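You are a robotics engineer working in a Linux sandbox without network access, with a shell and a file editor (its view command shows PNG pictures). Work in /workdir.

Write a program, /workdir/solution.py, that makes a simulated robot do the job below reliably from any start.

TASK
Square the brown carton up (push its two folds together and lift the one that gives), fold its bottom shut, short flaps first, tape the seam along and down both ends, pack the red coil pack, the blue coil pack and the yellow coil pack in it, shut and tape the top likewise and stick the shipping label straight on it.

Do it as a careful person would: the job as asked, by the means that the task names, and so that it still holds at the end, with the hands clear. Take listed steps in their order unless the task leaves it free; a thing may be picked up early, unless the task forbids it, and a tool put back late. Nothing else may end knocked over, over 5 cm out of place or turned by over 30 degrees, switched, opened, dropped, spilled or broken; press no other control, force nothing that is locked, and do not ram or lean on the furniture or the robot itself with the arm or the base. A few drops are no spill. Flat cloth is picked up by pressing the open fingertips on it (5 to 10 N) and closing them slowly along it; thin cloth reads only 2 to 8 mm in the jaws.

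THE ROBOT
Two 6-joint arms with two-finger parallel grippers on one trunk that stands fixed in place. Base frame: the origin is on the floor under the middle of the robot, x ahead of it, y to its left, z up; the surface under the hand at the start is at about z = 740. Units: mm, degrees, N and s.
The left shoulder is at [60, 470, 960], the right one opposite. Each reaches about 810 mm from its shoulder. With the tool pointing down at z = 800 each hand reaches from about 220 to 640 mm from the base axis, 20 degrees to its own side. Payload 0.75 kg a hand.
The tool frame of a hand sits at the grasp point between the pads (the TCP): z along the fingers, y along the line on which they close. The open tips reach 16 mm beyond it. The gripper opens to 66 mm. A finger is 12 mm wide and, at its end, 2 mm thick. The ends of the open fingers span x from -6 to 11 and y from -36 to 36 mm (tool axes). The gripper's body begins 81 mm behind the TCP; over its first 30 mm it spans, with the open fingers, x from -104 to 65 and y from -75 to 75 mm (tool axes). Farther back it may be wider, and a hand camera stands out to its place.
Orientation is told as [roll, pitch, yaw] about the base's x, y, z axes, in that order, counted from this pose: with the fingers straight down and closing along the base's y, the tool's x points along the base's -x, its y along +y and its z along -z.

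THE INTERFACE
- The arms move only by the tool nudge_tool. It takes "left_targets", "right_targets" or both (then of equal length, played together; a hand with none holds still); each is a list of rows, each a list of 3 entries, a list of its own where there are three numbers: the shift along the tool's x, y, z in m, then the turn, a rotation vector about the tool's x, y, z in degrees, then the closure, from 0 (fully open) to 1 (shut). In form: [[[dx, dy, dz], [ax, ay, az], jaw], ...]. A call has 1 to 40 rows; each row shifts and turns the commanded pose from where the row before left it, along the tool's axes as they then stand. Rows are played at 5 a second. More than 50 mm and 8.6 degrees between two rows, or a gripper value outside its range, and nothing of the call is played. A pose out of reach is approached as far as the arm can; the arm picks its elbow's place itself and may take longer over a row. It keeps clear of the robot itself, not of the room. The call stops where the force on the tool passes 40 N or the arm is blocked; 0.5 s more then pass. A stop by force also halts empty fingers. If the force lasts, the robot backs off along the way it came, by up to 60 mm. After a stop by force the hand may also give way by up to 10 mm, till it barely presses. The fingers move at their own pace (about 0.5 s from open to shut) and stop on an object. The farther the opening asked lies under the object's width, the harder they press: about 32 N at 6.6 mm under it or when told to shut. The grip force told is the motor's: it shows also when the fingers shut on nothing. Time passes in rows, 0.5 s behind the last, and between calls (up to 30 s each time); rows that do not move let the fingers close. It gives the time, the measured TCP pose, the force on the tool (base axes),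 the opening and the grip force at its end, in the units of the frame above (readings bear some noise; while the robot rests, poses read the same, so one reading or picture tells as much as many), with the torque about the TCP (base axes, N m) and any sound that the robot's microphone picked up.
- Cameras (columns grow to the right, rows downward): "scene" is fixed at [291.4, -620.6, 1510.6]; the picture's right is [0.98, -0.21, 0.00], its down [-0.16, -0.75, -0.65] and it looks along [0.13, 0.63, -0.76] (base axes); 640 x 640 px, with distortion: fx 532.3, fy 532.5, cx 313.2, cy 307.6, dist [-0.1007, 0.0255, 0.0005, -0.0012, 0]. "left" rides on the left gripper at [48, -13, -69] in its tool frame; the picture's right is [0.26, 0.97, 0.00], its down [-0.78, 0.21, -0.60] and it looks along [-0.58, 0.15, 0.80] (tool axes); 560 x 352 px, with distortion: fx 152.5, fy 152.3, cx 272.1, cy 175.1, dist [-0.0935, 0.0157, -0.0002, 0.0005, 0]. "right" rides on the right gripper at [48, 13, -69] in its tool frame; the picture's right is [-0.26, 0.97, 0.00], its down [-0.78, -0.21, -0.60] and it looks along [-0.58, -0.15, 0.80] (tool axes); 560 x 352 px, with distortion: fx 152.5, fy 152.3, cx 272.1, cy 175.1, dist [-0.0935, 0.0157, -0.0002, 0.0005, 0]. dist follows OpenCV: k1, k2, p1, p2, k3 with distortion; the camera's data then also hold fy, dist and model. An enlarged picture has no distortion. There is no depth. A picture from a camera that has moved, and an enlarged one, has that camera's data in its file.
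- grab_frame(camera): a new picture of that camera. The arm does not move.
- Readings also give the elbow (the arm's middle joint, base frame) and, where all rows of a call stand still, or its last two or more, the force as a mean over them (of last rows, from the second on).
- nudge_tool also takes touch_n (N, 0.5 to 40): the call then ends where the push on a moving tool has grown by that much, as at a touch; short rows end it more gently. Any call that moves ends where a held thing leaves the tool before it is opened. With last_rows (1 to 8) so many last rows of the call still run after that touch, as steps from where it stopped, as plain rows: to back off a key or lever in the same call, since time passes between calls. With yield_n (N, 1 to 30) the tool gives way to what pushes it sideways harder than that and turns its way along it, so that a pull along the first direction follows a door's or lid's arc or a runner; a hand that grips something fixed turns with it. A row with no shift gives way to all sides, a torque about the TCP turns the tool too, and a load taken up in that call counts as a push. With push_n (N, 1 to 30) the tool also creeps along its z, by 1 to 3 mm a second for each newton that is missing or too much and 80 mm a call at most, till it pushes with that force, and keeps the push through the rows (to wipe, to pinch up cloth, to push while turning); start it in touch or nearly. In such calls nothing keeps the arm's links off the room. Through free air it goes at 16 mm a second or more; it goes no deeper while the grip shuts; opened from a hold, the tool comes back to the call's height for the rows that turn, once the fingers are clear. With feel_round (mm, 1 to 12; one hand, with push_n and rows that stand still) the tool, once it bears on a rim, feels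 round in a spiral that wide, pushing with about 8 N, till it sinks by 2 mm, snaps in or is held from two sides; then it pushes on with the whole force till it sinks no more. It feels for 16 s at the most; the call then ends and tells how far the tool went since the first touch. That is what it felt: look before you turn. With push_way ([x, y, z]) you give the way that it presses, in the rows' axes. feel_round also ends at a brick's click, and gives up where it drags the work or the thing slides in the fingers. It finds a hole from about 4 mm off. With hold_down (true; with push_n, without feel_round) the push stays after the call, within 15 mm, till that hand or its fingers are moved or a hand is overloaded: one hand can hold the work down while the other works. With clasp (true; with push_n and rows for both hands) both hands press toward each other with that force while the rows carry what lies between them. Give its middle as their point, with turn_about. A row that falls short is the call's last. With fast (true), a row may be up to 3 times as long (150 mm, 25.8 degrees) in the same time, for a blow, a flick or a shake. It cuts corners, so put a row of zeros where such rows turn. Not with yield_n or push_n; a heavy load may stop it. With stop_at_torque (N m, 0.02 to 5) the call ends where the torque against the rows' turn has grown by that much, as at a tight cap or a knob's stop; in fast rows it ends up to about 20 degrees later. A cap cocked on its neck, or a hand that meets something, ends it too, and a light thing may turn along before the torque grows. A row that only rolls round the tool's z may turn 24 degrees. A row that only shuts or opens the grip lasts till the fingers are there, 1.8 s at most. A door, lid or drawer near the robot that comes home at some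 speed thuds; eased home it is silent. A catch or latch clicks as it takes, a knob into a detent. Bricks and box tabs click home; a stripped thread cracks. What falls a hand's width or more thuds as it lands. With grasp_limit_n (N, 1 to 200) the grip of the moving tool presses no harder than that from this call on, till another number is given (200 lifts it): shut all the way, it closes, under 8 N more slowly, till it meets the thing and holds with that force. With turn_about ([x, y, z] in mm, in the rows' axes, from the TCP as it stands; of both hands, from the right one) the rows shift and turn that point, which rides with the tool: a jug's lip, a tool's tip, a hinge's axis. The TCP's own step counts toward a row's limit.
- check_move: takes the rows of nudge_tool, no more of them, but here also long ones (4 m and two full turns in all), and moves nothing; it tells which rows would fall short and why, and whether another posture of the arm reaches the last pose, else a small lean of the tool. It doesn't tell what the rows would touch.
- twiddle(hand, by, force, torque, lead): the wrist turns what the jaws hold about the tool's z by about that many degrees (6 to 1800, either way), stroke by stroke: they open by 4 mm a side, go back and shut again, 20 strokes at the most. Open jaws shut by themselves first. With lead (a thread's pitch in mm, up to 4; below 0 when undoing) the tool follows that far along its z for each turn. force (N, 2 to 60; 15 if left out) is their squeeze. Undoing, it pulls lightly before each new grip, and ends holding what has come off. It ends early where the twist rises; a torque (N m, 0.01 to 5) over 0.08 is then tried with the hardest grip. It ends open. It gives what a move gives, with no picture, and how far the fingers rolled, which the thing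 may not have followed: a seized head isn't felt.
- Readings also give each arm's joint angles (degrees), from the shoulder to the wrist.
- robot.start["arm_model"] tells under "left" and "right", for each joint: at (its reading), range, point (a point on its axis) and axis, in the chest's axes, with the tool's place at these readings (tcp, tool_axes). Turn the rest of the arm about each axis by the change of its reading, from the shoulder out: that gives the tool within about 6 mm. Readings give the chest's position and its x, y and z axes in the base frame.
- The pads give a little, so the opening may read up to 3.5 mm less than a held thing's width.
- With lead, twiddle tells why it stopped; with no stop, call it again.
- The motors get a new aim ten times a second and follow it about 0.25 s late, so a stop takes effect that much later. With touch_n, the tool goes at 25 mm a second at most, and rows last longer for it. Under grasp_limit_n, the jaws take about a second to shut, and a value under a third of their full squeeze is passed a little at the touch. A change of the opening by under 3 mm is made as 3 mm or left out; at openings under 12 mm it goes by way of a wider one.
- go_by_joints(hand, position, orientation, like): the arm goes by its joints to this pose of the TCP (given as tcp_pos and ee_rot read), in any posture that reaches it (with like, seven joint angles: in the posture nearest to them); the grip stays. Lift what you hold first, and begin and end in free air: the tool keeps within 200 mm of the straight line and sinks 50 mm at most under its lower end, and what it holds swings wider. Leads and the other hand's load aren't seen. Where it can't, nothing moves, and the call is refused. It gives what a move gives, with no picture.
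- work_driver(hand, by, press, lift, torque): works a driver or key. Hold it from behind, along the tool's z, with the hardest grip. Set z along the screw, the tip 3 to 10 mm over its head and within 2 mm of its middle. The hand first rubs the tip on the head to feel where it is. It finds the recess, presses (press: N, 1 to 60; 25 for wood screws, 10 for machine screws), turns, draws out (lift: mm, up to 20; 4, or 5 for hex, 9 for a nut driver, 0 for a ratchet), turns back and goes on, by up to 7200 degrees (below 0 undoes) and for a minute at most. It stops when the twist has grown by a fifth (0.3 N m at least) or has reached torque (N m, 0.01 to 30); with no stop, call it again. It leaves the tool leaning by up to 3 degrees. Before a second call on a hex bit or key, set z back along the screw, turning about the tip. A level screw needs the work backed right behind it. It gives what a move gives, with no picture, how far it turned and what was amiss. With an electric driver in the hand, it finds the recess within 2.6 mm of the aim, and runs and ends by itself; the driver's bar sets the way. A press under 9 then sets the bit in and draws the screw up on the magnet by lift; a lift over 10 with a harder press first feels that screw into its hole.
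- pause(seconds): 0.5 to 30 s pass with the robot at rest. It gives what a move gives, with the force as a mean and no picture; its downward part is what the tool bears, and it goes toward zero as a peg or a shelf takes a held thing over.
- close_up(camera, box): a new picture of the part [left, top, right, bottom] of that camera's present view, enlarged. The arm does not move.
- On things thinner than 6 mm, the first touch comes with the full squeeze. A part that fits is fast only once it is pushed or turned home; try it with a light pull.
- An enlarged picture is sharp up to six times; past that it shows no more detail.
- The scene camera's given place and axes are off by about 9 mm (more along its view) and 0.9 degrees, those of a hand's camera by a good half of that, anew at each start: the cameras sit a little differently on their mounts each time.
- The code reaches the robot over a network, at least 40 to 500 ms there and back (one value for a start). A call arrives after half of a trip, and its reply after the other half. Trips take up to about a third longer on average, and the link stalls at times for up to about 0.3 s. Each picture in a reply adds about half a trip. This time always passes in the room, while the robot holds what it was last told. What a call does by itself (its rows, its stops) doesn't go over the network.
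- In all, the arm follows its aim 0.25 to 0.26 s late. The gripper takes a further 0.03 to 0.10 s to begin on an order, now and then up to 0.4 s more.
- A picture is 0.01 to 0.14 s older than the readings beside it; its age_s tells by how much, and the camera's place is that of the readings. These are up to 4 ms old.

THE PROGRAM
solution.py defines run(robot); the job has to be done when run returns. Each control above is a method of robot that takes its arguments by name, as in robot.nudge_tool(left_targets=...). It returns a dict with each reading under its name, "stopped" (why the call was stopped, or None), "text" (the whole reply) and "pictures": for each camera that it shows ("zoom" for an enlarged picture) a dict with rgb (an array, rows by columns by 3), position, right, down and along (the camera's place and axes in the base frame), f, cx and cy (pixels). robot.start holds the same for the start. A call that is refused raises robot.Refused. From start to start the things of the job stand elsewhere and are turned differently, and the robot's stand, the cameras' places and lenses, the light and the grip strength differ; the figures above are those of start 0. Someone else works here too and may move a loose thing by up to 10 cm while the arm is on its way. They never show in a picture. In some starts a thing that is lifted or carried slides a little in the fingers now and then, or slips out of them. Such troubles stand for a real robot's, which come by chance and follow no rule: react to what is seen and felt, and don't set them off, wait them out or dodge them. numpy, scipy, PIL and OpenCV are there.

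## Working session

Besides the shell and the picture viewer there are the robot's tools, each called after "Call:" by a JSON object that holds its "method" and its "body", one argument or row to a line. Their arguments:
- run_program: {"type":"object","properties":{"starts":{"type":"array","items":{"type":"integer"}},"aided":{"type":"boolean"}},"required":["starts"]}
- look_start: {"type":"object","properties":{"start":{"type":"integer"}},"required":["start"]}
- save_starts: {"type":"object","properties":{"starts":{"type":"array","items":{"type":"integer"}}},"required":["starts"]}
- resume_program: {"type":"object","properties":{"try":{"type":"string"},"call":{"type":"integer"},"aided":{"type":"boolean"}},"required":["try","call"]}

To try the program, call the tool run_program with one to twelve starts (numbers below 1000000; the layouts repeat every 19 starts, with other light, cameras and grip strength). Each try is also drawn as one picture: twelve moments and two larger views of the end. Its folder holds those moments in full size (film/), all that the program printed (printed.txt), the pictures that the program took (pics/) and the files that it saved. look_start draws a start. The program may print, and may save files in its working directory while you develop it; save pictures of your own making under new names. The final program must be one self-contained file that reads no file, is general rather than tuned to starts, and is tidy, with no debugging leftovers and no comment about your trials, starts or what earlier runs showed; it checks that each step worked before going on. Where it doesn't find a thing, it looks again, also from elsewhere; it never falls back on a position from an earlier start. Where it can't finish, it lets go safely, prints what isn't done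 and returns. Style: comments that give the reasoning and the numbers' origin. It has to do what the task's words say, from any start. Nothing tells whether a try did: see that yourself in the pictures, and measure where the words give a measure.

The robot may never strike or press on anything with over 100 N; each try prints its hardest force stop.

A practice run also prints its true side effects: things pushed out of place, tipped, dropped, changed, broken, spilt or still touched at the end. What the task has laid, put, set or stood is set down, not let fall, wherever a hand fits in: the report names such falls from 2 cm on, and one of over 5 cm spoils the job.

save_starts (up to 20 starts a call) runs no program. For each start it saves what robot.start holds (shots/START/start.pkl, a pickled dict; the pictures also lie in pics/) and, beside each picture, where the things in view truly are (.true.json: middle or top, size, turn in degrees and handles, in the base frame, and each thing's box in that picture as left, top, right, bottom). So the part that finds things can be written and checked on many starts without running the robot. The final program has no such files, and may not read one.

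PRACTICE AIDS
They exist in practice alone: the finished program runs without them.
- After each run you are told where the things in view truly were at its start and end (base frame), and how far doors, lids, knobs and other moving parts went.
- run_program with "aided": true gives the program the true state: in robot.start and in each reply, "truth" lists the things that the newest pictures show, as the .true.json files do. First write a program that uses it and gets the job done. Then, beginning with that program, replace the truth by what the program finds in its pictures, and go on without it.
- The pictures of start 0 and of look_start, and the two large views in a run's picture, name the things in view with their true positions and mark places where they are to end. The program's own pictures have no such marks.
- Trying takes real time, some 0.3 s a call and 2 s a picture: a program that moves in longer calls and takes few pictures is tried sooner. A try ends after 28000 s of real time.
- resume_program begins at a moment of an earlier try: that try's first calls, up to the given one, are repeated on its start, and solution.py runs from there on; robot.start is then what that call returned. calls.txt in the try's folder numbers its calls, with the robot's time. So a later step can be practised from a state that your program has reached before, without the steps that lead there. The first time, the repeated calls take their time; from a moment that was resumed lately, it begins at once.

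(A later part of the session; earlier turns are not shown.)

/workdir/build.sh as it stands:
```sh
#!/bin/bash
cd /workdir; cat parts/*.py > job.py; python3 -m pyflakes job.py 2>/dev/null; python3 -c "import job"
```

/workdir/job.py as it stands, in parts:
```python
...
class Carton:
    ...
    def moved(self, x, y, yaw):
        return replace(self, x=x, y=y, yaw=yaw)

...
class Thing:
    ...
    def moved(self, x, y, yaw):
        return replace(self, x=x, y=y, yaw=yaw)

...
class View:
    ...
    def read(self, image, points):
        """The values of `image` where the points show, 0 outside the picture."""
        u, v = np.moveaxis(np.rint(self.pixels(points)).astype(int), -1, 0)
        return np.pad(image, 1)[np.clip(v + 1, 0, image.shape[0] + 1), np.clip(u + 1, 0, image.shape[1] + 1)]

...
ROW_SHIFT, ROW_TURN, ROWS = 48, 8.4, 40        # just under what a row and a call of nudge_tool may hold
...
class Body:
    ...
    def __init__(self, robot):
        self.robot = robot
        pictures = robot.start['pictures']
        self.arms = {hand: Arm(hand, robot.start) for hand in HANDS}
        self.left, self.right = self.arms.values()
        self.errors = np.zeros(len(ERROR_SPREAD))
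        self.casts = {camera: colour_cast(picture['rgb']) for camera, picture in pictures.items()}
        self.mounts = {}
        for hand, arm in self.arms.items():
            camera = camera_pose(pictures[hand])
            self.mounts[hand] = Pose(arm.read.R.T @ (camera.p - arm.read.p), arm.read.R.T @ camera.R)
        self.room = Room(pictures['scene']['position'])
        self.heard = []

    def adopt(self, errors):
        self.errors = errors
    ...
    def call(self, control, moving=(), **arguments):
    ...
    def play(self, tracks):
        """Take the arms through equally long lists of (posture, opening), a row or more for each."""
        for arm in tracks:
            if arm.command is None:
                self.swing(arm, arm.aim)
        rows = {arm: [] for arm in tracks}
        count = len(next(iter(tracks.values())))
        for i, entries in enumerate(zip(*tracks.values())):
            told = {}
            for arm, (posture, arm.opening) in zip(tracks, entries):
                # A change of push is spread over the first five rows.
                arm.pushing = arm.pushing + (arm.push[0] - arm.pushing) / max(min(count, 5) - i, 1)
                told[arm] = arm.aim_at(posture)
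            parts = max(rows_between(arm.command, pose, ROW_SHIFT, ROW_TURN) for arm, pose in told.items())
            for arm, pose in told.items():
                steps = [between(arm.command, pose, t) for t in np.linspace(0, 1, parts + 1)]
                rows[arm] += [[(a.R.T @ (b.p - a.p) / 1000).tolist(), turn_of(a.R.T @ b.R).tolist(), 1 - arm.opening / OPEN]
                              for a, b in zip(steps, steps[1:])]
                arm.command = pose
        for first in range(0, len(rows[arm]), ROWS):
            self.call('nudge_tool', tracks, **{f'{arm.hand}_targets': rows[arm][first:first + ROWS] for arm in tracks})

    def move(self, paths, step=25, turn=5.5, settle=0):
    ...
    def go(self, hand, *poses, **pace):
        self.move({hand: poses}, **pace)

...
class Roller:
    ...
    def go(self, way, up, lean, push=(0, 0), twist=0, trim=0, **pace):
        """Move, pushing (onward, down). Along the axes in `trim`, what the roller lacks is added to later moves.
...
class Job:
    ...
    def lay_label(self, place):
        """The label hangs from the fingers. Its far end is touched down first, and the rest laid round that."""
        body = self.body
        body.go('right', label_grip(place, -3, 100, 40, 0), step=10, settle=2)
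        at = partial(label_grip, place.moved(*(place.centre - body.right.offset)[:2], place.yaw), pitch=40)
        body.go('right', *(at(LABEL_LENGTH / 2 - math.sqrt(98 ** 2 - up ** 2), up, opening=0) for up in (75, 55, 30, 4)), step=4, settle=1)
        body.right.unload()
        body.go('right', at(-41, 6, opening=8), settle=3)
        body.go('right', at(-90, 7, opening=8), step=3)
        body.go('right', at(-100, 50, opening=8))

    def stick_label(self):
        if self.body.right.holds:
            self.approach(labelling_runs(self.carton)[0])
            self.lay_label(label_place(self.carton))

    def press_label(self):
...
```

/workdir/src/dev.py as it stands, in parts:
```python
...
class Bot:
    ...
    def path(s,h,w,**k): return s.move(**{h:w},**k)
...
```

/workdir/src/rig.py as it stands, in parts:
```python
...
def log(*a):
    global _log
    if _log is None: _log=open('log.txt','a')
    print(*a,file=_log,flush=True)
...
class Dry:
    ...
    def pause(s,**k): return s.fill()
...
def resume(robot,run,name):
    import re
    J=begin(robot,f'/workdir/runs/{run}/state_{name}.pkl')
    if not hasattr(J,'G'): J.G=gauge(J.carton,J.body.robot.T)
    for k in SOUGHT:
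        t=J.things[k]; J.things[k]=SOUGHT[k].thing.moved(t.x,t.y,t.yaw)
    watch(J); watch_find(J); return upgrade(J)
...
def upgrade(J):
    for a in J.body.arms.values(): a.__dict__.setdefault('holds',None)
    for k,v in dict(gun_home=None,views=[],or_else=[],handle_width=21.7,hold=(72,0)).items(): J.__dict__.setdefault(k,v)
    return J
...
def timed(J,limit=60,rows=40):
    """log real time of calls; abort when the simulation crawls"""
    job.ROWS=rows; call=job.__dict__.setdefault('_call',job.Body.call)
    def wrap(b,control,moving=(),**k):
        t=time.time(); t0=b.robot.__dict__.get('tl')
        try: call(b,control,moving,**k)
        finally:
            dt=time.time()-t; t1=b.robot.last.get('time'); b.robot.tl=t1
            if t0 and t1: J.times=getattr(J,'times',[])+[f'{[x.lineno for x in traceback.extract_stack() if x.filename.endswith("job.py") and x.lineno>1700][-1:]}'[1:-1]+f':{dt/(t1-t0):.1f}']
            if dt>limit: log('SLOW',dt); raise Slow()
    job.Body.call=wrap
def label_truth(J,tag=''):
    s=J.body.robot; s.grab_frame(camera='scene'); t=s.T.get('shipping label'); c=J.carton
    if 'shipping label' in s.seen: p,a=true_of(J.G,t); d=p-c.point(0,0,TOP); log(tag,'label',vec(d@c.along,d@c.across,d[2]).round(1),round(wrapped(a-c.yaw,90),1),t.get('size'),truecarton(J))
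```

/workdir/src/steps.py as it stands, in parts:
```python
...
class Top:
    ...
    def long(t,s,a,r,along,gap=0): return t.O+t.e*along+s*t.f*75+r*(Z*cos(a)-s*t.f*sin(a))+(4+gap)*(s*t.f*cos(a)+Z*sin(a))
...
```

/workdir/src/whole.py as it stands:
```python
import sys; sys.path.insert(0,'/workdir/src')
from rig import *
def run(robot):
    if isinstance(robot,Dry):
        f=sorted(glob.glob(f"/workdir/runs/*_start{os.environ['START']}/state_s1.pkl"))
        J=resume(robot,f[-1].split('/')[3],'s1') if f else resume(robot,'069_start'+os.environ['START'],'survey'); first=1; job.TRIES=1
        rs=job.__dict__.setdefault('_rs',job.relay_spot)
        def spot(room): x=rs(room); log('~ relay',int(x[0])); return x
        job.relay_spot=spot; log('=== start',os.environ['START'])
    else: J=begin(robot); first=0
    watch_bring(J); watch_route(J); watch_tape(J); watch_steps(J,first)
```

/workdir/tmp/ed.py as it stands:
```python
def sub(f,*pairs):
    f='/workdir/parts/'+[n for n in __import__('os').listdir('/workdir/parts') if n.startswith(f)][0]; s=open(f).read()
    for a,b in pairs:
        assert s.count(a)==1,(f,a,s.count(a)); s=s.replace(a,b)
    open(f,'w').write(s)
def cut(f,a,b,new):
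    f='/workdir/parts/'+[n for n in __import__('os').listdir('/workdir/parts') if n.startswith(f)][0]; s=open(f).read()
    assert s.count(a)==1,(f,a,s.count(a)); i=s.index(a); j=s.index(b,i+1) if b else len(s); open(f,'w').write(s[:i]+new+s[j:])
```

```bash
cd /workdir
python3 - <<'P'
import sys; sys.path.insert(0,'tmp')
from ed import *
sub('60',("""        self.heard = []
""","""        self.heard = []
        self.rows_a_call = ROWS
"""),
("""        for first in range(0, len(rows[arm]), ROWS):
            self.call('nudge_tool', tracks, **{f'{arm.hand}_targets': rows[arm][first:first + ROWS] for arm in tracks})
""","""        for first in range(0, len(rows[arm]), self.rows_a_call):
            self.call('nudge_tool', tracks, **{f'{arm.hand}_targets': rows[arm][first:first + self.rows_a_call] for arm in tracks})
"""))
sub('80',("""        body.go('right', at(-41, 6, opening=8), settle=3)
        body.go('right', at(-90, 7, opening=8), step=3)
        body.go('right', at(-100, 50, opening=8))
""","""        body.go('right', at(-41, 6, opening=8), settle=3)
        body.pause(2)
        # The glue clings to the lower finger, so that is eased out. With the label loose the controller
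        # can be very slow, and it breaks off a call that takes too long.
        body.rows_a_call = 6
        for along in range(-44, -70, -3):
            body.go('right', at(along, 6, opening=8))
        body.go('right', at(-90, 7, opening=8), at(-100, 50, opening=8), step=10)
"""))
s=open('src/rig.py').read()
s=s.replace("    for k,v in dict(gun_home","    J.body.__dict__.setdefault('rows_a_call',ROWS)\n    for k,v in dict(gun_home").replace("job.ROWS=rows; call=","J.body.rows_a_call=rows; call=").replace("x.lineno>1700]","x.lineno>1700 and x.name!='logged']")
open('src/rig.py','w').write(s)
P
./build.sh; cat > solution.py <<'E'
import sys; sys.path.insert(0,'/workdir/src')
from rig import *
def run(robot):
    J=resume(robot,'099_start3','s17'); timed(J,15,40)
    k=len(glob.glob('/workdir/runs/1*_start3'))
    lp=job.label_place
    def place(c):
        t=lp(c); return t.moved(*(t.centre-c.across*[0,7,3.5][k%3])[:2],t.yaw)
    job.label_place=place
    try:
        J.stick_label(); label_truth(J,k); J.body.pause(1)
    except Slow: pass
    log(' '.join(t.split(':')[1] for t in J.times[2:]))
E
```

```text
(no output)
```

Call:
{"method": "resume_program", "body": {
  "try": "099_start3",
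  "call": 703,
  "aided": true
}}

```text
start 3: the program ran to its end; ended at 1612 s after 22 calls; force stops 0; side effects: none; picture: runs/103_start3/film.png
truly, at the start (base frame, mm): red coil pack middle [395.0, 283.0, 766.0], turned -102.0 degrees; brown carton inside top [404.0, -73.0, 818.0], turned -113.0 degrees; blue coil pack middle [375.0, 197.0, 766.0], turned -104.0 degrees; yellow coil pack middle [354.0, 112.0, 766.0], turned -101.0 degrees; shipping label middle [590.0, -368.0, 815.0], turned -100.0 degrees; grey pack tray middle [375.0, 197.0, 747.0], turned -103.0 degrees; brown carton back bottom flap middle [305.0, -194.0, 751.0], turned to 0.0 degrees (shut 90.0, open 0.0); brown carton right bottom flap middle [295.0, -228.0, 744.0], turned to -0.0 degrees (shut 90.0, open 0.0); brown carton back wall middle [387.0, -229.0, 751.0], turned to 178.0 degrees (shut 90.0, open 0.0); brown carton left bottom flap middle [381.0, -25.0, 748.0], turned to 0.0 degrees (shut 90.0, open 0.0); brown carton right wall middle [374.0, -261.0, 744.0], turned to 2.0 degrees (shut 90.0, open 0.0); brown carton front bottom flap middle [363.0, -56.0, 742.0], turned to 0.0 degrees (shut 90.0, open 0.0); brown carton back top flap middle [469.0, -263.0, 751.0], turned to 0.0 degrees (shut 90.0, open 0.0); brown carton left wall middle [459.0, -58.0, 748.0], turned to 2.0 degrees (shut 90.0, open 0.0); brown carton right top flap middle [452.0, -294.0, 744.0], turned to -0.0 degrees (shut 90.0, open 0.0); brown carton front top flap middle [527.0, -125.0, 742.0], turned to 0.0 degrees (shut 90.0, open 0.0)
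truly, at the end (base frame, mm): brown carton middle [479.0, -136.0, 792.0], turned -81.0 degrees; shipping label middle [365.0, -157.0, 845.0], turned 7.0 degrees; brown carton right top flap middle [414.0, -220.0, 839.0], turned to 89.9 degrees (shut 90.0, open 0.0); brown carton right wall middle [420.0, -258.0, 792.0], turned to 89.7 degrees (shut 90.0, open 0.0); brown carton back top flap middle [365.0, -154.0, 843.0], turned to 90.0 degrees (shut 90.0, open 0.0); brown carton front top flap middle [442.0, -141.0, 843.0], turned to 90.2 degrees (shut 90.0, open 0.0); brown carton back wall middle [327.0, -159.0, 792.0], turned to 90.3 degrees (shut 90.0, open 0.0); brown carton left top flap middle [392.0, -75.0, 839.0], turned to 89.9 degrees (shut 90.0, open 0.0); brown carton left wall middle [386.0, -37.0, 792.0], turned to 89.7 degrees (shut 90.0, open 0.0); label feeder middle [616.0, -372.0, 777.0], turned -100.0 degrees; red tape gun middle [371.0, -537.0, 769.0], turned -107.0 degrees; grey pack tray middle [375.0, 197.0, 747.0], turned -103.0 degrees; blue work shirt middle [626.0, 288.0, 784.0], its own corners (two of the hem, then the upper outer ends) [[533.0, 280.0, 743.0], [636.0, 305.0, 742.0], [545.0, 164.0, 752.0], [558.0, 347.0, 741.0]], the middle of its top edge [734.0, 256.0, 745.0], 12% lying open
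truly, parts that move: brown carton back bottom flap turns from 90 (shut) to 0 (open) degrees: 0 at the start, 0 to 0 on the way, 0 at the end; brown carton right bottom flap turns from 90 (shut) to 0 (open) degrees: -0 at the start, -0 to -0 on the way, -0 at the end; brown carton back wall turns from 90 (shut) to 0 (open) degrees: 178 at the start, 90.3 to 178 on the way, 90.3 at the end; brown carton left bottom flap turns from 90 (shut) to 0 (open) degrees: 0 at the start, 0 to 0 on the way, 0 at the end; brown carton right wall turns from 90 (shut) to 0 (open) degrees: 2 at the start, 2 to 89.7 on the way, 89.7 at the end; brown carton front bottom flap turns from 90 (shut) to 0 (open) degrees: 0 at the start, 0 to 0 on the way, 0 at the end; brown carton back top flap turns from 90 (shut) to 0 (open) degrees: 0 at the start, 0 to 90.1 on the way, 90 at the end; brown carton left wall turns from 90 (shut) to 0 (open) degrees: 2 at the start, 2 to 89.7 on the way, 89.7 at the end
```

Call:
{"method": "resume_program", "body": {
  "try": "099_start3",
  "call": 703,
  "aided": true
}}

```text
start 3: the program ran to its end; ended at 1612 s after 22 calls; force stops 0; side effects: none; picture: runs/104_start3/film.png
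truly, at the start (base frame, mm): red coil pack middle [395.0, 283.0, 766.0], turned -102.0 degrees; brown carton inside top [404.0, -73.0, 818.0], turned -113.0 degrees; blue coil pack middle [375.0, 197.0, 766.0], turned -104.0 degrees; yellow coil pack middle [354.0, 112.0, 766.0], turned -101.0 degrees; shipping label middle [590.0, -368.0, 815.0], turned -100.0 degrees; grey pack tray middle [375.0, 197.0, 747.0], turned -103.0 degrees; brown carton back bottom flap middle [305.0, -194.0, 751.0], turned to 0.0 degrees (shut 90.0, open 0.0); brown carton right bottom flap middle [295.0, -228.0, 744.0], turned to -0.0 degrees (shut 90.0, open 0.0); brown carton back wall middle [387.0, -229.0, 751.0], turned to 178.0 degrees (shut 90.0, open 0.0); brown carton left bottom flap middle [381.0, -25.0, 748.0], turned to 0.0 degrees (shut 90.0, open 0.0); brown carton right wall middle [374.0, -261.0, 744.0], turned to 2.0 degrees (shut 90.0, open 0.0); brown carton front bottom flap middle [363.0, -56.0, 742.0], turned to 0.0 degrees (shut 90.0, open 0.0); brown carton back top flap middle [469.0, -263.0, 751.0], turned to 0.0 degrees (shut 90.0, open 0.0); brown carton left wall middle [459.0, -58.0, 748.0], turned to 2.0 degrees (shut 90.0, open 0.0); brown carton right top flap middle [452.0, -294.0, 744.0], turned to -0.0 degrees (shut 90.0, open 0.0); brown carton front top flap middle [527.0, -125.0, 742.0], turned to 0.0 degrees (shut 90.0, open 0.0)
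truly, at the end (base frame, mm): brown carton middle [479.0, -136.0, 792.0], turned -81.0 degrees; shipping label middle [368.0, -156.0, 845.0], turned 7.0 degrees; brown carton right top flap middle [414.0, -221.0, 839.0], turned to 89.9 degrees (shut 90.0, open 0.0); brown carton right wall middle [419.0, -259.0, 792.0], turned to 89.7 degrees (shut 90.0, open 0.0); brown carton back top flap middle [365.0, -154.0, 843.0], turned to 90.0 degrees (shut 90.0, open 0.0); brown carton front top flap middle [441.0, -142.0, 843.0], turned to 90.2 degrees (shut 90.0, open 0.0); brown carton back wall middle [327.0, -160.0, 792.0], turned to 90.3 degrees (shut 90.0, open 0.0); brown carton left top flap middle [392.0, -75.0, 839.0], turned to 89.9 degrees (shut 90.0, open 0.0); brown carton left wall middle [386.0, -37.0, 792.0], turned to 89.7 degrees (shut 90.0, open 0.0); label feeder middle [616.0, -372.0, 777.0], turned -100.0 degrees; red tape gun middle [371.0, -537.0, 769.0], turned -107.0 degrees; grey pack tray middle [375.0, 197.0, 747.0], turned -103.0 degrees; blue work shirt middle [626.0, 288.0, 784.0], its own corners (two of the hem, then the upper outer ends) [[533.0, 280.0, 743.0], [636.0, 305.0, 742.0], [545.0, 164.0, 752.0], [558.0, 347.0, 741.0]], the middle of its top edge [734.0, 256.0, 745.0], 12% lying open
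truly, parts that move: brown carton back bottom flap turns from 90 (shut) to 0 (open) degrees: 0 at the start, 0 to 0 on the way, 0 at the end; brown carton right bottom flap turns from 90 (shut) to 0 (open) degrees: -0 at the start, -0 to -0 on the way, -0 at the end; brown carton back wall turns from 90 (shut) to 0 (open) degrees: 178 at the start, 90.3 to 178 on the way, 90.3 at the end; brown carton left bottom flap turns from 90 (shut) to 0 (open) degrees: 0 at the start, 0 to 0 on the way, 0 at the end; brown carton right wall turns from 90 (shut) to 0 (open) degrees: 2 at the start, 2 to 89.7 on the way, 89.7 at the end; brown carton front bottom flap turns from 90 (shut) to 0 (open) degrees: 0 at the start, 0 to 0 on the way, 0 at the end; brown carton back top flap turns from 90 (shut) to 0 (open) degrees: 0 at the start, 0 to 90.1 on the way, 90 at the end; brown carton left wall turns from 90 (shut) to 0 (open) degrees: 2 at the start, 2 to 89.7 on the way, 89.7 at the end
```

```bash
cd /workdir; cut -c1-300 runs/10[34]*/log.txt
```

```text
4 label [  4.7 -38.7   0. ] -1.4 [76.0, 114.0, 0.0] true [ 404.  -144.1  792. ] -80.9 rt90 bt90 Ft90 lt90 lw90
0.5 1.0 1.0 0.8 1.2 1.0 1.0 1.0 0.9 0.9 0.9 0.5 0.5 0.4 0.4 0.4
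5 label [  4.2 -35.5   0. ] -1.4 [76.0, 114.0, 0.0] true [ 403.5 -144.6  792. ] -81.2 rt90 bt90 Ft90 lt90 lw90
0.5 1.0 4.7 0.9 1.1 1.0 12.8 0.8 0.9 1.0 0.9 0.4 0.5 0.4 0.5 0.3
```

```bash
cd /workdir; ./build.sh; cp src/whole.py solution.py; python3 -c "print([s%19 for s in (1009,1012,1015,1017,1018,1019,1020,1021,1022,1023,1024,1025)])"; df -h /workdir | tail -1; du -sh runs
```

```text
[2, 5, 8, 10, 11, 12, 13, 14, 15, 16, 17, 18]
/dev/vda        252G  6.4G   75G   8% /
4.5G	runs
```

Call:
{"method": "run_program", "body": {
  "starts": [1009,1012,1015,1017,1018,1019,1020,1021,1022,1023,1024,1025],
  "aided": true
}}

```text
start 1009: the program ran to its end; ended at 1753 s after 882 calls; force stops 2, the hardest at 40 N; side effects: none; picture: runs/105_start1009/film.png
truly, at the start (base frame, mm): brown carton middle [417.0, -138.0, 742.0], turned -84.0 degrees; red coil pack middle [437.0, 259.0, 766.0], turned -105.0 degrees; brown carton inside top [373.0, -143.0, 818.0], turned -84.0 degrees; blue coil pack middle [412.0, 174.0, 766.0], turned -107.0 degrees; yellow coil pack middle [387.0, 90.0, 766.0], turned -104.0 degrees; shipping label middle [619.0, -282.0, 815.0], turned -62.0 degrees; grey pack tray middle [412.0, 174.0, 747.0], turned -106.0 degrees; brown carton left bottom flap middle [329.0, -112.0, 748.0], turned to 0.0 degrees (shut 90.0, open 0.0); brown carton front bottom flap middle [329.0, -147.0, 742.0], turned to 0.0 degrees (shut 90.0, open 0.0); brown carton left wall middle [414.0, -103.0, 748.0], turned to 2.0 degrees (shut 90.0, open 0.0); brown carton left top flap middle [498.0, -94.0, 748.0], turned to 0.0 degrees (shut 90.0, open 0.0); blue work shirt middle [626.0, 288.0, 784.0], its own corners (two of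 the hem, then the upper outer ends) [[533.0, 280.0, 743.0], [636.0, 305.0, 742.0], [545.0, 164.0, 752.0], [558.0, 347.0, 741.0]], the middle of its top edge [734.0, 256.0, 745.0], 12% lying open; brown carton back bottom flap middle [344.0, -296.0, 751.0], turned to 0.0 degrees (shut 90.0, open 0.0); brown carton back wall middle [433.0, -287.0, 751.0], turned to 178.0 degrees (shut 90.0, open 0.0); brown carton front top flap middle [506.0, -129.0, 742.0], turned to 0.0 degrees (shut 90.0, open 0.0); brown carton right bottom flap middle [352.0, -331.0, 744.0], turned to -0.0 degrees (shut 90.0, open 0.0)
truly, at the end (base frame, mm): brown carton middle [462.0, -132.0, 792.0], turned -80.0 degrees; shipping label middle [349.0, -149.0, 845.0], turned 11.0 degrees; brown carton right top flap middle [399.0, -218.0, 839.0], turned to 89.8 degrees (shut 90.0, open 0.0); brown carton right wall middle [406.0, -255.0, 792.0], turned to 89.7 degrees (shut 90.0, open 0.0); brown carton back top flap middle [348.0, -152.0, 843.0], turned to 90.1 degrees (shut 90.0, open 0.0); brown carton front top flap middle [424.0, -138.0, 843.0], turned to 90.1 degrees (shut 90.0, open 0.0); brown carton back wall middle [310.0, -159.0, 792.0], turned to 90.3 degrees (shut 90.0, open 0.0); brown carton left top flap middle [373.0, -73.0, 839.0], turned to 89.8 degrees (shut 90.0, open 0.0); grey pack tray middle [412.0, 174.0, 747.0], turned -106.0 degrees; blue work shirt middle [626.0, 288.0, 784.0], its own corners (two of the hem, then the upper outer ends) [[533.0, 280.0, 743.0], [636.0, 305.0, 742.0], [545.0, 164.0, 752.0], [558.0, 347.0, 741.0]], the middle of its top edge [734.0, 256.0, 745.0], 12% lying open; label feeder middle [642.0, -270.0, 777.0], turned -62.0 degrees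; brown carton left wall middle [366.0, -35.0, 792.0], turned to 89.7 degrees (shut 90.0, open 0.0); red tape gun middle [396.0, -580.0, 769.0], turned -96.0 degrees
truly, parts that move: brown carton left bottom flap turns from 90 (shut) to 0 (open) degrees: 0 at the start, 0 to 126.3 on the way, 89.7 at the end; brown carton front bottom flap turns from 90 (shut) to 0 (open) degrees: 0 at the start, -1.6 to 90.3 on the way, 90 at the end; brown carton left wall turns from 90 (shut) to 0 (open) degrees: 2 at the start, 2 to 135 on the way, 89.7 at the end; brown carton left top flap turns from 90 (shut) to 0 (open) degrees: 0 at the start, 0 to 126.4 on the way, 89.8 at the end; brown carton back bottom flap turns from 90 (shut) to 0 (open) degrees: 0 at the start, 0 to 90.3 on the way, 90 at the end; brown carton back wall turns from 90 (shut) to 0 (open) degrees: 178 at the start, 45 to 178 on the way, 90.3 at the end; brown carton front top flap turns from 90 (shut) to 0 (open) degrees: 0 at the start, -0.5 to 90.3 on the way, 90.1 at the end; brown carton right bottom flap turns from 90 (shut) to 0 (open) degrees: -0 at the start, -0 to 126.2 on the way, 89.7 at the end
square the carton up: stopped in row 4 (left hand): the force on the tool passed its limit at 40 N (the readings are from after the stop); the commanded pose is now the measured one
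square the carton up: stopped in row 5 (left hand): the force on the tool passed its limit at 40 N (the readings are from after the stop); the commanded pose is now the measured one
fold the bottom's short flaps: a short flap is not creased
pack the blue pack: stopped in row 5 (left hand): the held thing left the tool; the commanded pose is now the measured one

start 1012: the program ran to its end; ended at 1153 s after 471 calls; force stops 0; side effects: none; picture: runs/105_start1012/film.png
truly, at the start (base frame, mm): brown carton middle [412.0, -145.0, 742.0], turned -83.0 degrees; red coil pack middle [423.0, 302.0, 766.0], turned -88.0 degrees; brown carton inside top [368.0, -151.0, 819.0], turned -83.0 degrees; blue coil pack middle [425.0, 214.0, 766.0], turned -90.0 degrees; yellow coil pack middle [426.0, 126.0, 766.0], turned -87.0 degrees; shipping label middle [618.0, -308.0, 815.0], turned -84.0 degrees; grey pack tray middle [425.0, 214.0, 747.0], turned -89.0 degrees; brown carton left bottom flap middle [324.0, -121.0, 749.0], turned to 0.0 degrees (shut 90.0, open 0.0); brown carton front bottom flap middle [324.0, -156.0, 742.0], turned to 0.0 degrees (shut 90.0, open 0.0); brown carton left wall middle [408.0, -110.0, 749.0], turned to 2.0 degrees (shut 90.0, open 0.0); brown carton left top flap middle [492.0, -99.0, 749.0], turned to 0.0 degrees (shut 90.0, open 0.0); brown carton back bottom flap middle [344.0, -305.0, 751.0], turned to 0.2 degrees (shut 90.0, open 0.0); brown carton front top flap middle [501.0, -133.0, 742.0], turned to 0.0 degrees (shut 90.0, open 0.0); brown carton back wall middle [432.0, -293.0, 751.0], turned to 178.0 degrees (shut 90.0, open 0.0); brown carton right bottom flap middle [352.0, -339.0, 744.0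], turned to -0.0 degrees (shut 90.0, open 0.0); blue work shirt middle [626.0, 288.0, 784.0], its own corners (two of the hem, then the upper outer ends) [[533.0, 280.0, 743.0], [636.0, 305.0, 742.0], [545.0, 164.0, 752.0], [558.0, 347.0, 741.0]], the middle of its top edge [734.0, 256.0, 745.0], 12% lying open
truly, at the end (base frame, mm): brown carton middle [577.0, -139.0, 792.0], turned -96.0 degrees; red coil pack middle [352.0, -12.0, 792.0], turned -91.0 degrees; blue coil pack middle [425.0, 214.0, 766.0], turned -90.0 degrees; yellow coil pack middle [426.0, 126.0, 766.0], turned -87.0 degrees; shipping label middle [618.0, -308.0, 815.0], turned -84.0 degrees; brown carton right top flap middle [490.0, -242.0, 877.0], turned to -0.0 degrees (shut 90.0, open 0.0); brown carton back top flap middle [440.0, -125.0, 878.0], turned to 24.7 degrees (shut 90.0, open 0.0); brown carton right wall middle [489.0, -242.0, 792.0], turned to 89.9 degrees (shut 90.0, open 0.0); brown carton front top flap middle [583.0, -139.0, 881.0], turned to -9.9 degrees (shut 90.0, open 0.0); grey pack tray middle [425.0, 214.0, 747.0], turned -89.0 degrees; brown carton back wall middle [424.0, -124.0, 793.0], turned to 90.1 degrees (shut 90.0, open 0.0); brown carton right bottom flap middle [493.0, -204.0, 746.0], turned to 89.7 degrees (shut 90.0, open 0.0); blue work shirt middle [626.0, 288.0, 784.0], its own corners (two of the hem, then the upper outer ends) [[533.0, 280.0, 743.0], [636.0, 305.0, 742.0], [545.0, 164.0, 752.0], [558.0, 347.0, 741.0]], the middle of its top edge [734.0, 256.0, 745.0], 12% lying open; label feeder middle [644.0, -305.0, 777.0], turned -84.0 degrees; brown carton left top flap middle [511.0, -20.0, 877.0], turned to -0.0 degrees (shut 90.0, open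 0.0); brown carton front bottom flap middle [539.0, -135.0, 742.0], turned to 90.0 degrees (shut 90.0, open 0.0)
truly, parts that move: brown carton left bottom flap turns from 90 (shut) to 0 (open) degrees: 0 at the start, 0 to 126.8 on the way, 89.7 at the end; brown carton front bottom flap turns from 90 (shut) to 0 (open) degrees: 0 at the start, -1.2 to 90.4 on the way, 90 at the end; brown carton left wall turns from 90 (shut) to 0 (open) degrees: 2 at the start, 2 to 135 on the way, 89.9 at the end; brown carton left top flap turns from 90 (shut) to 0 (open) degrees: 0 at the start, 0 to 0 on the way, -0 at the end; brown carton back bottom flap turns from 90 (shut) to 0 (open) degrees: 0.2 at the start, -0.2 to 90.3 on the way, 89.9 at the end; brown carton front top flap turns from 90 (shut) to 0 (open) degrees: 0 at the start, -18.2 to 2.2 on the way, -9.9 at the end; brown carton back wall turns from 90 (shut) to 0 (open) degrees: 178 at the start, 45 to 178 on the way, 90.1 at the end; brown carton right bottom flap turns from 90 (shut) to 0 (open) degrees: -0 at the start, -0 to 126 on the way, 89.7 at the end
pack the red pack: a pack has not gone down
pack the red pack: no clear way for the right arm
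pack the red pack: no clear way for the right arm
pack the red pack: the red has been moved
pack the red pack: the red is not to be seen

start 1015: the program ran to its end; ended at 1746 s after 796 calls; force stops 0; side effects: none; picture: runs/105_start1015/film.png
truly, at the start (base frame, mm): brown carton middle [436.0, -61.0, 742.0], turned -108.0 degrees; red coil pack middle [438.0, 366.0, 766.0], turned -88.0 degrees; brown carton inside top [393.0, -47.0, 819.0], turned -108.0 degrees; blue coil pack middle [439.0, 278.0, 766.0], turned -90.0 degrees; yellow coil pack middle [439.0, 190.0, 766.0], turned -87.0 degrees; shipping label middle [621.0, -232.0, 815.0], turned -60.0 degrees; brown carton front bottom flap middle [351.0, -33.0, 742.0], turned to 0.0 degrees (shut 90.0, open 0.0); brown carton left bottom flap middle [366.0, -1.0, 749.0], turned to 0.0 degrees (shut 90.0, open 0.0); brown carton back bottom flap middle [305.0, -176.0, 751.0], turned to 0.0 degrees (shut 90.0, open 0.0); brown carton left wall middle [446.0, -27.0, 749.0], turned to 2.0 degrees (shut 90.0, open 0.0); brown carton back wall middle [390.0, -203.0, 751.0], turned to 178.0 degrees (shut 90.0, open 0.0); grey pack tray middle [439.0, 278.0, 747.0], turned -89.0 degrees; brown carton left top flap middle [527.0, -53.0, 749.0], turned to 0.0 degrees (shut 90.0, open 0.0); brown carton front top flap middle [520.0, -88.0, 742.0], turned to 0.0 degrees (shut 90.0, open 0.0); brown carton back top flap middle [474.0, -231.0, 751.0], turned to 0.0 degrees (shut 90.0, open 0.0)
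truly, at the end (base frame, mm): brown carton middle [465.0, -94.0, 792.0], turned -79.0 degrees; shipping label middle [353.0, -117.0, 845.0], turned 11.0 degrees; brown carton right top flap middle [404.0, -182.0, 839.0], turned to 89.8 degrees (shut 90.0, open 0.0); brown carton right wall middle [411.0, -219.0, 792.0], turned to 89.7 degrees (shut 90.0, open 0.0); brown carton back top flap middle [352.0, -117.0, 843.0], turned to 90.1 degrees (shut 90.0, open 0.0); brown carton front top flap middle [427.0, -102.0, 843.0], turned to 90.1 degrees (shut 90.0, open 0.0); grey pack tray middle [439.0, 278.0, 747.0], turned -89.0 degrees; red tape gun middle [383.0, -453.0, 769.0], turned -103.0 degrees; brown carton back wall middle [314.0, -125.0, 792.0], turned to 90.3 degrees (shut 90.0, open 0.0); brown carton left top flap middle [375.0, -37.0, 839.0], turned to 89.8 degrees (shut 90.0, open 0.0); blue work shirt middle [626.0, 388.0, 784.0], its own corners (two of the hem, then the upper outer ends) [[533.0, 380.0, 743.0], [636.0, 405.0, 742.0], [545.0, 264.0, 752.0], [558.0, 447.0, 741.0]], the middle of its top edge [734.0, 356.0, 745.0], 12% lying open; label feeder middle [643.0, -219.0, 777.0], turned -60.0 degrees; grey work shirt middle [638.0, -521.0, 786.0], its own corners (two of the hem, then the upper outer ends) [[733.0, -563.0, 742.0], [704.0, -545.0, 741.0], [735.0, -482.0, 770.0], [733.0, -494.0, 744.0]], the middle of its top edge [580.0, -499.0, 820.0], 12% lying open; brown carton left wall middle [368.0, 0.0, 792.0], turned to 89.7 degrees (shut 90.0, open 0.0)
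truly, parts that move: brown carton front bottom flap turns from 90 (shut) to 0 (open) degrees: 0 at the start, -1.2 to 90.3 on the way, 90 at the end; brown carton left bottom flap turns from 90 (shut) to 0 (open) degrees: 0 at the start, 0 to 127.3 on the way, 89.7 at the end; brown carton back bottom flap turns from 90 (shut) to 0 (open) degrees: 0 at the start, 0 to 90.3 on the way, 90 at the end; brown carton left wall turns from 90 (shut) to 0 (open) degrees: 2 at the start, 2 to 135.1 on the way, 89.7 at the end; brown carton back wall turns from 90 (shut) to 0 (open) degrees: 178 at the start, 45 to 178 on the way, 90.3 at the end; brown carton left top flap turns from 90 (shut) to 0 (open) degrees: 0 at the start, 0 to 127 on the way, 89.8 at the end; brown carton front top flap turns from 90 (shut) to 0 (open) degrees: 0 at the start, -1.1 to 90.3 on the way, 90.1 at the end; brown carton back top flap turns from 90 (shut) to 0 (open) degrees: 0 at the start, -1.2 to 90.3 on the way, 90.1 at the end

start 1017: the program ran to its end; ended at 1535 s after 728 calls; force stops 0; side effects: none; picture: runs/105_start1017/film.png
truly, at the start (base frame, mm): brown carton middle [345.0, -81.0, 742.0], turned -100.0 degrees; red coil pack middle [384.0, 187.0, 766.0], turned 95.0 degrees; brown carton inside top [301.0, -74.0, 818.0], turned -100.0 degrees; blue coil pack middle [378.0, 275.0, 766.0], turned 93.0 degrees; yellow coil pack middle [372.0, 362.0, 766.0], turned 96.0 degrees; shipping label middle [551.0, -265.0, 815.0], turned -111.0 degrees; brown carton left bottom flap middle [267.0, -32.0, 748.0], turned to 0.0 degrees (shut 90.0, open 0.0); brown carton front bottom flap middle [258.0, -66.0, 742.0], turned to 0.0 degrees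 (shut 90.0, open 0.0); brown carton left wall middle [351.0, -46.0, 748.0], turned to 2.0 degrees (shut 90.0, open 0.0); brown carton back bottom flap middle [232.0, -214.0, 751.0], turned to 0.0 degrees (shut 90.0, open 0.0); brown carton back wall middle [320.0, -229.0, 751.0], turned to 178.0 degrees (shut 90.0, open 0.0); brown carton left top flap middle [435.0, -61.0, 748.0], turned to 0.0 degrees (shut 90.0, open 0.0); grey pack tray middle [378.0, 275.0, 747.0], turned 94.0 degrees; brown carton front top flap middle [433.0, -96.0, 742.0], turned to 0.0 degrees (shut 90.0, open 0.0); brown carton back top flap middle [408.0, -244.0, 751.0], turned to 0.0 degrees (shut 90.0, open 0.0); blue work shirt middle [576.0, 338.0, 784.0], its own corners (two of the hem, then the upper outer ends) [[483.0, 330.0, 743.0], [586.0, 355.0, 742.0], [495.0, 214.0, 752.0], [508.0, 397.0, 741.0]], the middle of its top edge [684.0, 306.0, 745.0], 12% lying open
truly, at the end (base frame, mm): brown carton middle [503.0, -39.0, 792.0], turned -99.0 degrees; shipping label middle [392.0, -20.0, 845.0], turned -9.0 degrees; brown carton right top flap middle [416.0, -100.0, 839.0], turned to 89.8 degrees (shut 90.0, open 0.0); grey pack tray middle [378.0, 275.0, 747.0], turned 94.0 degrees; blue work shirt middle [576.0, 338.0, 784.0], its own corners (two of the hem, then the upper outer ends) [[483.0, 330.0, 743.0], [586.0, 355.0, 742.0], [495.0, 214.0, 752.0], [508.0, 397.0, 741.0]], the middle of its top edge [684.0, 306.0, 745.0], 12% lying open; brown carton right wall middle [410.0, -138.0, 792.0], turned to 89.7 degrees (shut 90.0, open 0.0); label feeder middle [575.0, -274.0, 777.0], turned -110.0 degrees; brown carton left top flap middle [439.0, 46.0, 839.0], turned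 to 89.8 degrees (shut 90.0, open 0.0); brown carton left wall middle [445.0, 83.0, 792.0], turned to 89.7 degrees (shut 90.0, open 0.0); red tape gun middle [334.0, -541.0, 769.0], turned -80.0 degrees; brown carton front top flap middle [466.0, -33.0, 843.0], turned to 90.1 degrees (shut 90.0, open 0.0); brown carton back top flap middle [389.0, -21.0, 843.0], turned to 90.1 degrees (shut 90.0, open 0.0); grey work shirt middle [588.0, -571.0, 786.0], its own corners (two of the hem, then the upper outer ends) [[683.0, -613.0, 742.0], [654.0, -595.0, 741.0], [685.0, -532.0, 770.0], [683.0, -544.0, 744.0]], the middle of its top edge [530.0, -549.0, 820.0], 12% lying open; brown carton back wall middle [351.0, -15.0, 792.0], turned to 90.3 degrees (shut 90.0, open 0.0)
truly, parts that move: brown carton left bottom flap turns from 90 (shut) to 0 (open) degrees: 0 at the start, 0 to 126.7 on the way, 89.7 at the end; brown carton front bottom flap turns from 90 (shut) to 0 (open) degrees: 0 at the start, -1.2 to 90.3 on the way, 90 at the end; brown carton left wall turns from 90 (shut) to 0 (open) degrees: 2 at the start, 2 to 135 on the way, 89.7 at the end; brown carton back bottom flap turns from 90 (shut) to 0 (open) degrees: 0 at the start, 0 to 90.3 on the way, 90 at the end; brown carton back wall turns from 90 (shut) to 0 (open) degrees: 178 at the start, 45 to 178 on the way, 90.3 at the end; brown carton left top flap turns from 90 (shut) to 0 (open) degrees: 0 at the start, 0 to 126.3 on the way, 89.8 at the end; brown carton front top flap turns from 90 (shut) to 0 (open) degrees: 0 at the start, -0.5 to 90.3 on the way, 90.1 at the end; brown carton back top flap turns from 90 (shut) to 0 (open) degrees: 0 at the start, -1.3 to 90.4 on the way, 90.1 at the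 end

start 1018: the program ran to its end; ended at 1425 s after 701 calls; force stops 0; side effects: none; picture: runs/105_start1018/film.png
truly, at the start (base frame, mm): brown carton middle [376.0, -105.0, 742.0], turned -84.0 degrees; red coil pack middle [312.0, 331.0, 766.0], turned -74.0 degrees; brown carton inside top [331.0, -110.0, 818.0], turned -84.0 degrees; blue coil pack middle [334.0, 246.0, 766.0], turned -76.0 degrees; yellow coil pack middle [356.0, 161.0, 766.0], turned -73.0 degrees; shipping label middle [560.0, -290.0, 815.0], turned -83.0 degrees; brown carton left bottom flap middle [287.0, -79.0, 748.0], turned to 0.0 degrees (shut 90.0, open 0.0); brown carton front bottom flap middle [287.0, -115.0, 742.0], turned to 0.0 degrees (shut 90.0, open 0.0); brown carton left wall middle [372.0, -70.0, 748.0], turned to 2.0 degrees (shut 90.0, open 0.0); brown carton back bottom flap middle [304.0, -264.0, 751.0], turned to 0.0 degrees (shut 90.0, open 0.0); brown carton back wall middle [393.0, -254.0, 751.0], turned to 178.0 degrees (shut 90.0, open 0.0); brown carton left top flap middle [456.0, -60.0, 748.0], turned to 0.0 degrees (shut 90.0, open 0.0); brown carton front top flap middle [464.0, -95.0, 742.0], turned to 0.0 degrees (shut 90.0, open 0.0); grey pack tray middle [334.0, 246.0, 747.0], turned -75.0 degrees; brown carton back top flap middle [481.0, -244.0, 751.0], turned to 0.0 degrees (shut 90.0, open 0.0); label feeder middle [585.0, -287.0, 777.0], turned -83.0 degrees
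truly, at the end (base frame, mm): shipping label middle [376.0, -101.0, 845.0], turned -1.0 degrees; brown carton right top flap middle [411.0, -176.0, 839.0], turned to 89.8 degrees (shut 90.0, open 0.0); brown carton right wall middle [411.0, -214.0, 792.0], turned to 89.7 degrees (shut 90.0, open 0.0); brown carton back top flap middle [372.0, -102.0, 843.0], turned to 90.1 degrees (shut 90.0, open 0.0); brown carton front top flap middle [450.0, -102.0, 843.0], turned to 90.1 degrees (shut 90.0, open 0.0); blue work shirt middle [576.0, 338.0, 784.0], its own corners (two of the hem, then the upper outer ends) [[483.0, 330.0, 743.0], [586.0, 355.0, 742.0], [495.0, 214.0, 752.0], [508.0, 397.0, 741.0]], the middle of its top edge [684.0, 306.0, 745.0], 12% lying open; label feeder middle [585.0, -287.0, 777.0], turned -83.0 degrees; grey pack tray middle [334.0, 246.0, 747.0], turned -75.0 degrees; brown carton back wall middle [334.0, -103.0, 792.0], turned to 90.3 degrees (shut 90.0, open 0.0); red tape gun middle [399.0, -524.0, 769.0], turned -90.0 degrees; brown carton left top flap middle [411.0, -28.0, 839.0], turned to 89.8 degrees (shut 90.0, open 0.0); grey work shirt middle [588.0, -571.0, 786.0], its own corners (two of the hem, then the upper outer ends) [[683.0, -613.0, 742.0], [654.0, -595.0, 741.0], [685.0, -532.0, 770.0], [683.0, -544.0, 744.0]], the middle of its top edge [530.0, -549.0, 820.0], 12% lying open; brown carton left wall middle [410.0, 10.0, 792.0], turned to 89.7 degrees (shut 90.0, open 0.0)
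truly, parts that move: brown carton left bottom flap turns from 90 (shut) to 0 (open) degrees: 0 at the start, 0 to 126.8 on the way, 89.7 at the end; brown carton front bottom flap turns from 90 (shut) to 0 (open) degrees: 0 at the start, -1.3 to 90.3 on the way, 90 at the end; brown carton left wall turns from 90 (shut) to 0 (open) degrees: 2 at the start, 2 to 135 on the way, 89.7 at the end; brown carton back bottom flap turns from 90 (shut) to 0 (open) degrees: 0 at the start, 0 to 90.3 on the way, 90 at the end; brown carton back wall turns from 90 (shut) to 0 (open) degrees: 178 at the start, 45 to 178 on the way, 90.3 at the end; brown carton left top flap turns from 90 (shut) to 0 (open) degrees: 0 at the start, -0.1 to 126.8 on the way, 89.8 at the end; brown carton front top flap turns from 90 (shut) to 0 (open) degrees: 0 at the start, -0.8 to 90.3 on the way, 90.1 at the end; brown carton back top flap turns from 90 (shut) to 0 (open) degrees: 0 at the start, -1 to 90.3 on the way, 90.1 at the end

start 1019: the program ran to its end; ended at 1661 s after 735 calls; force stops 0; side effects: none; picture: runs/105_start1019/film.png
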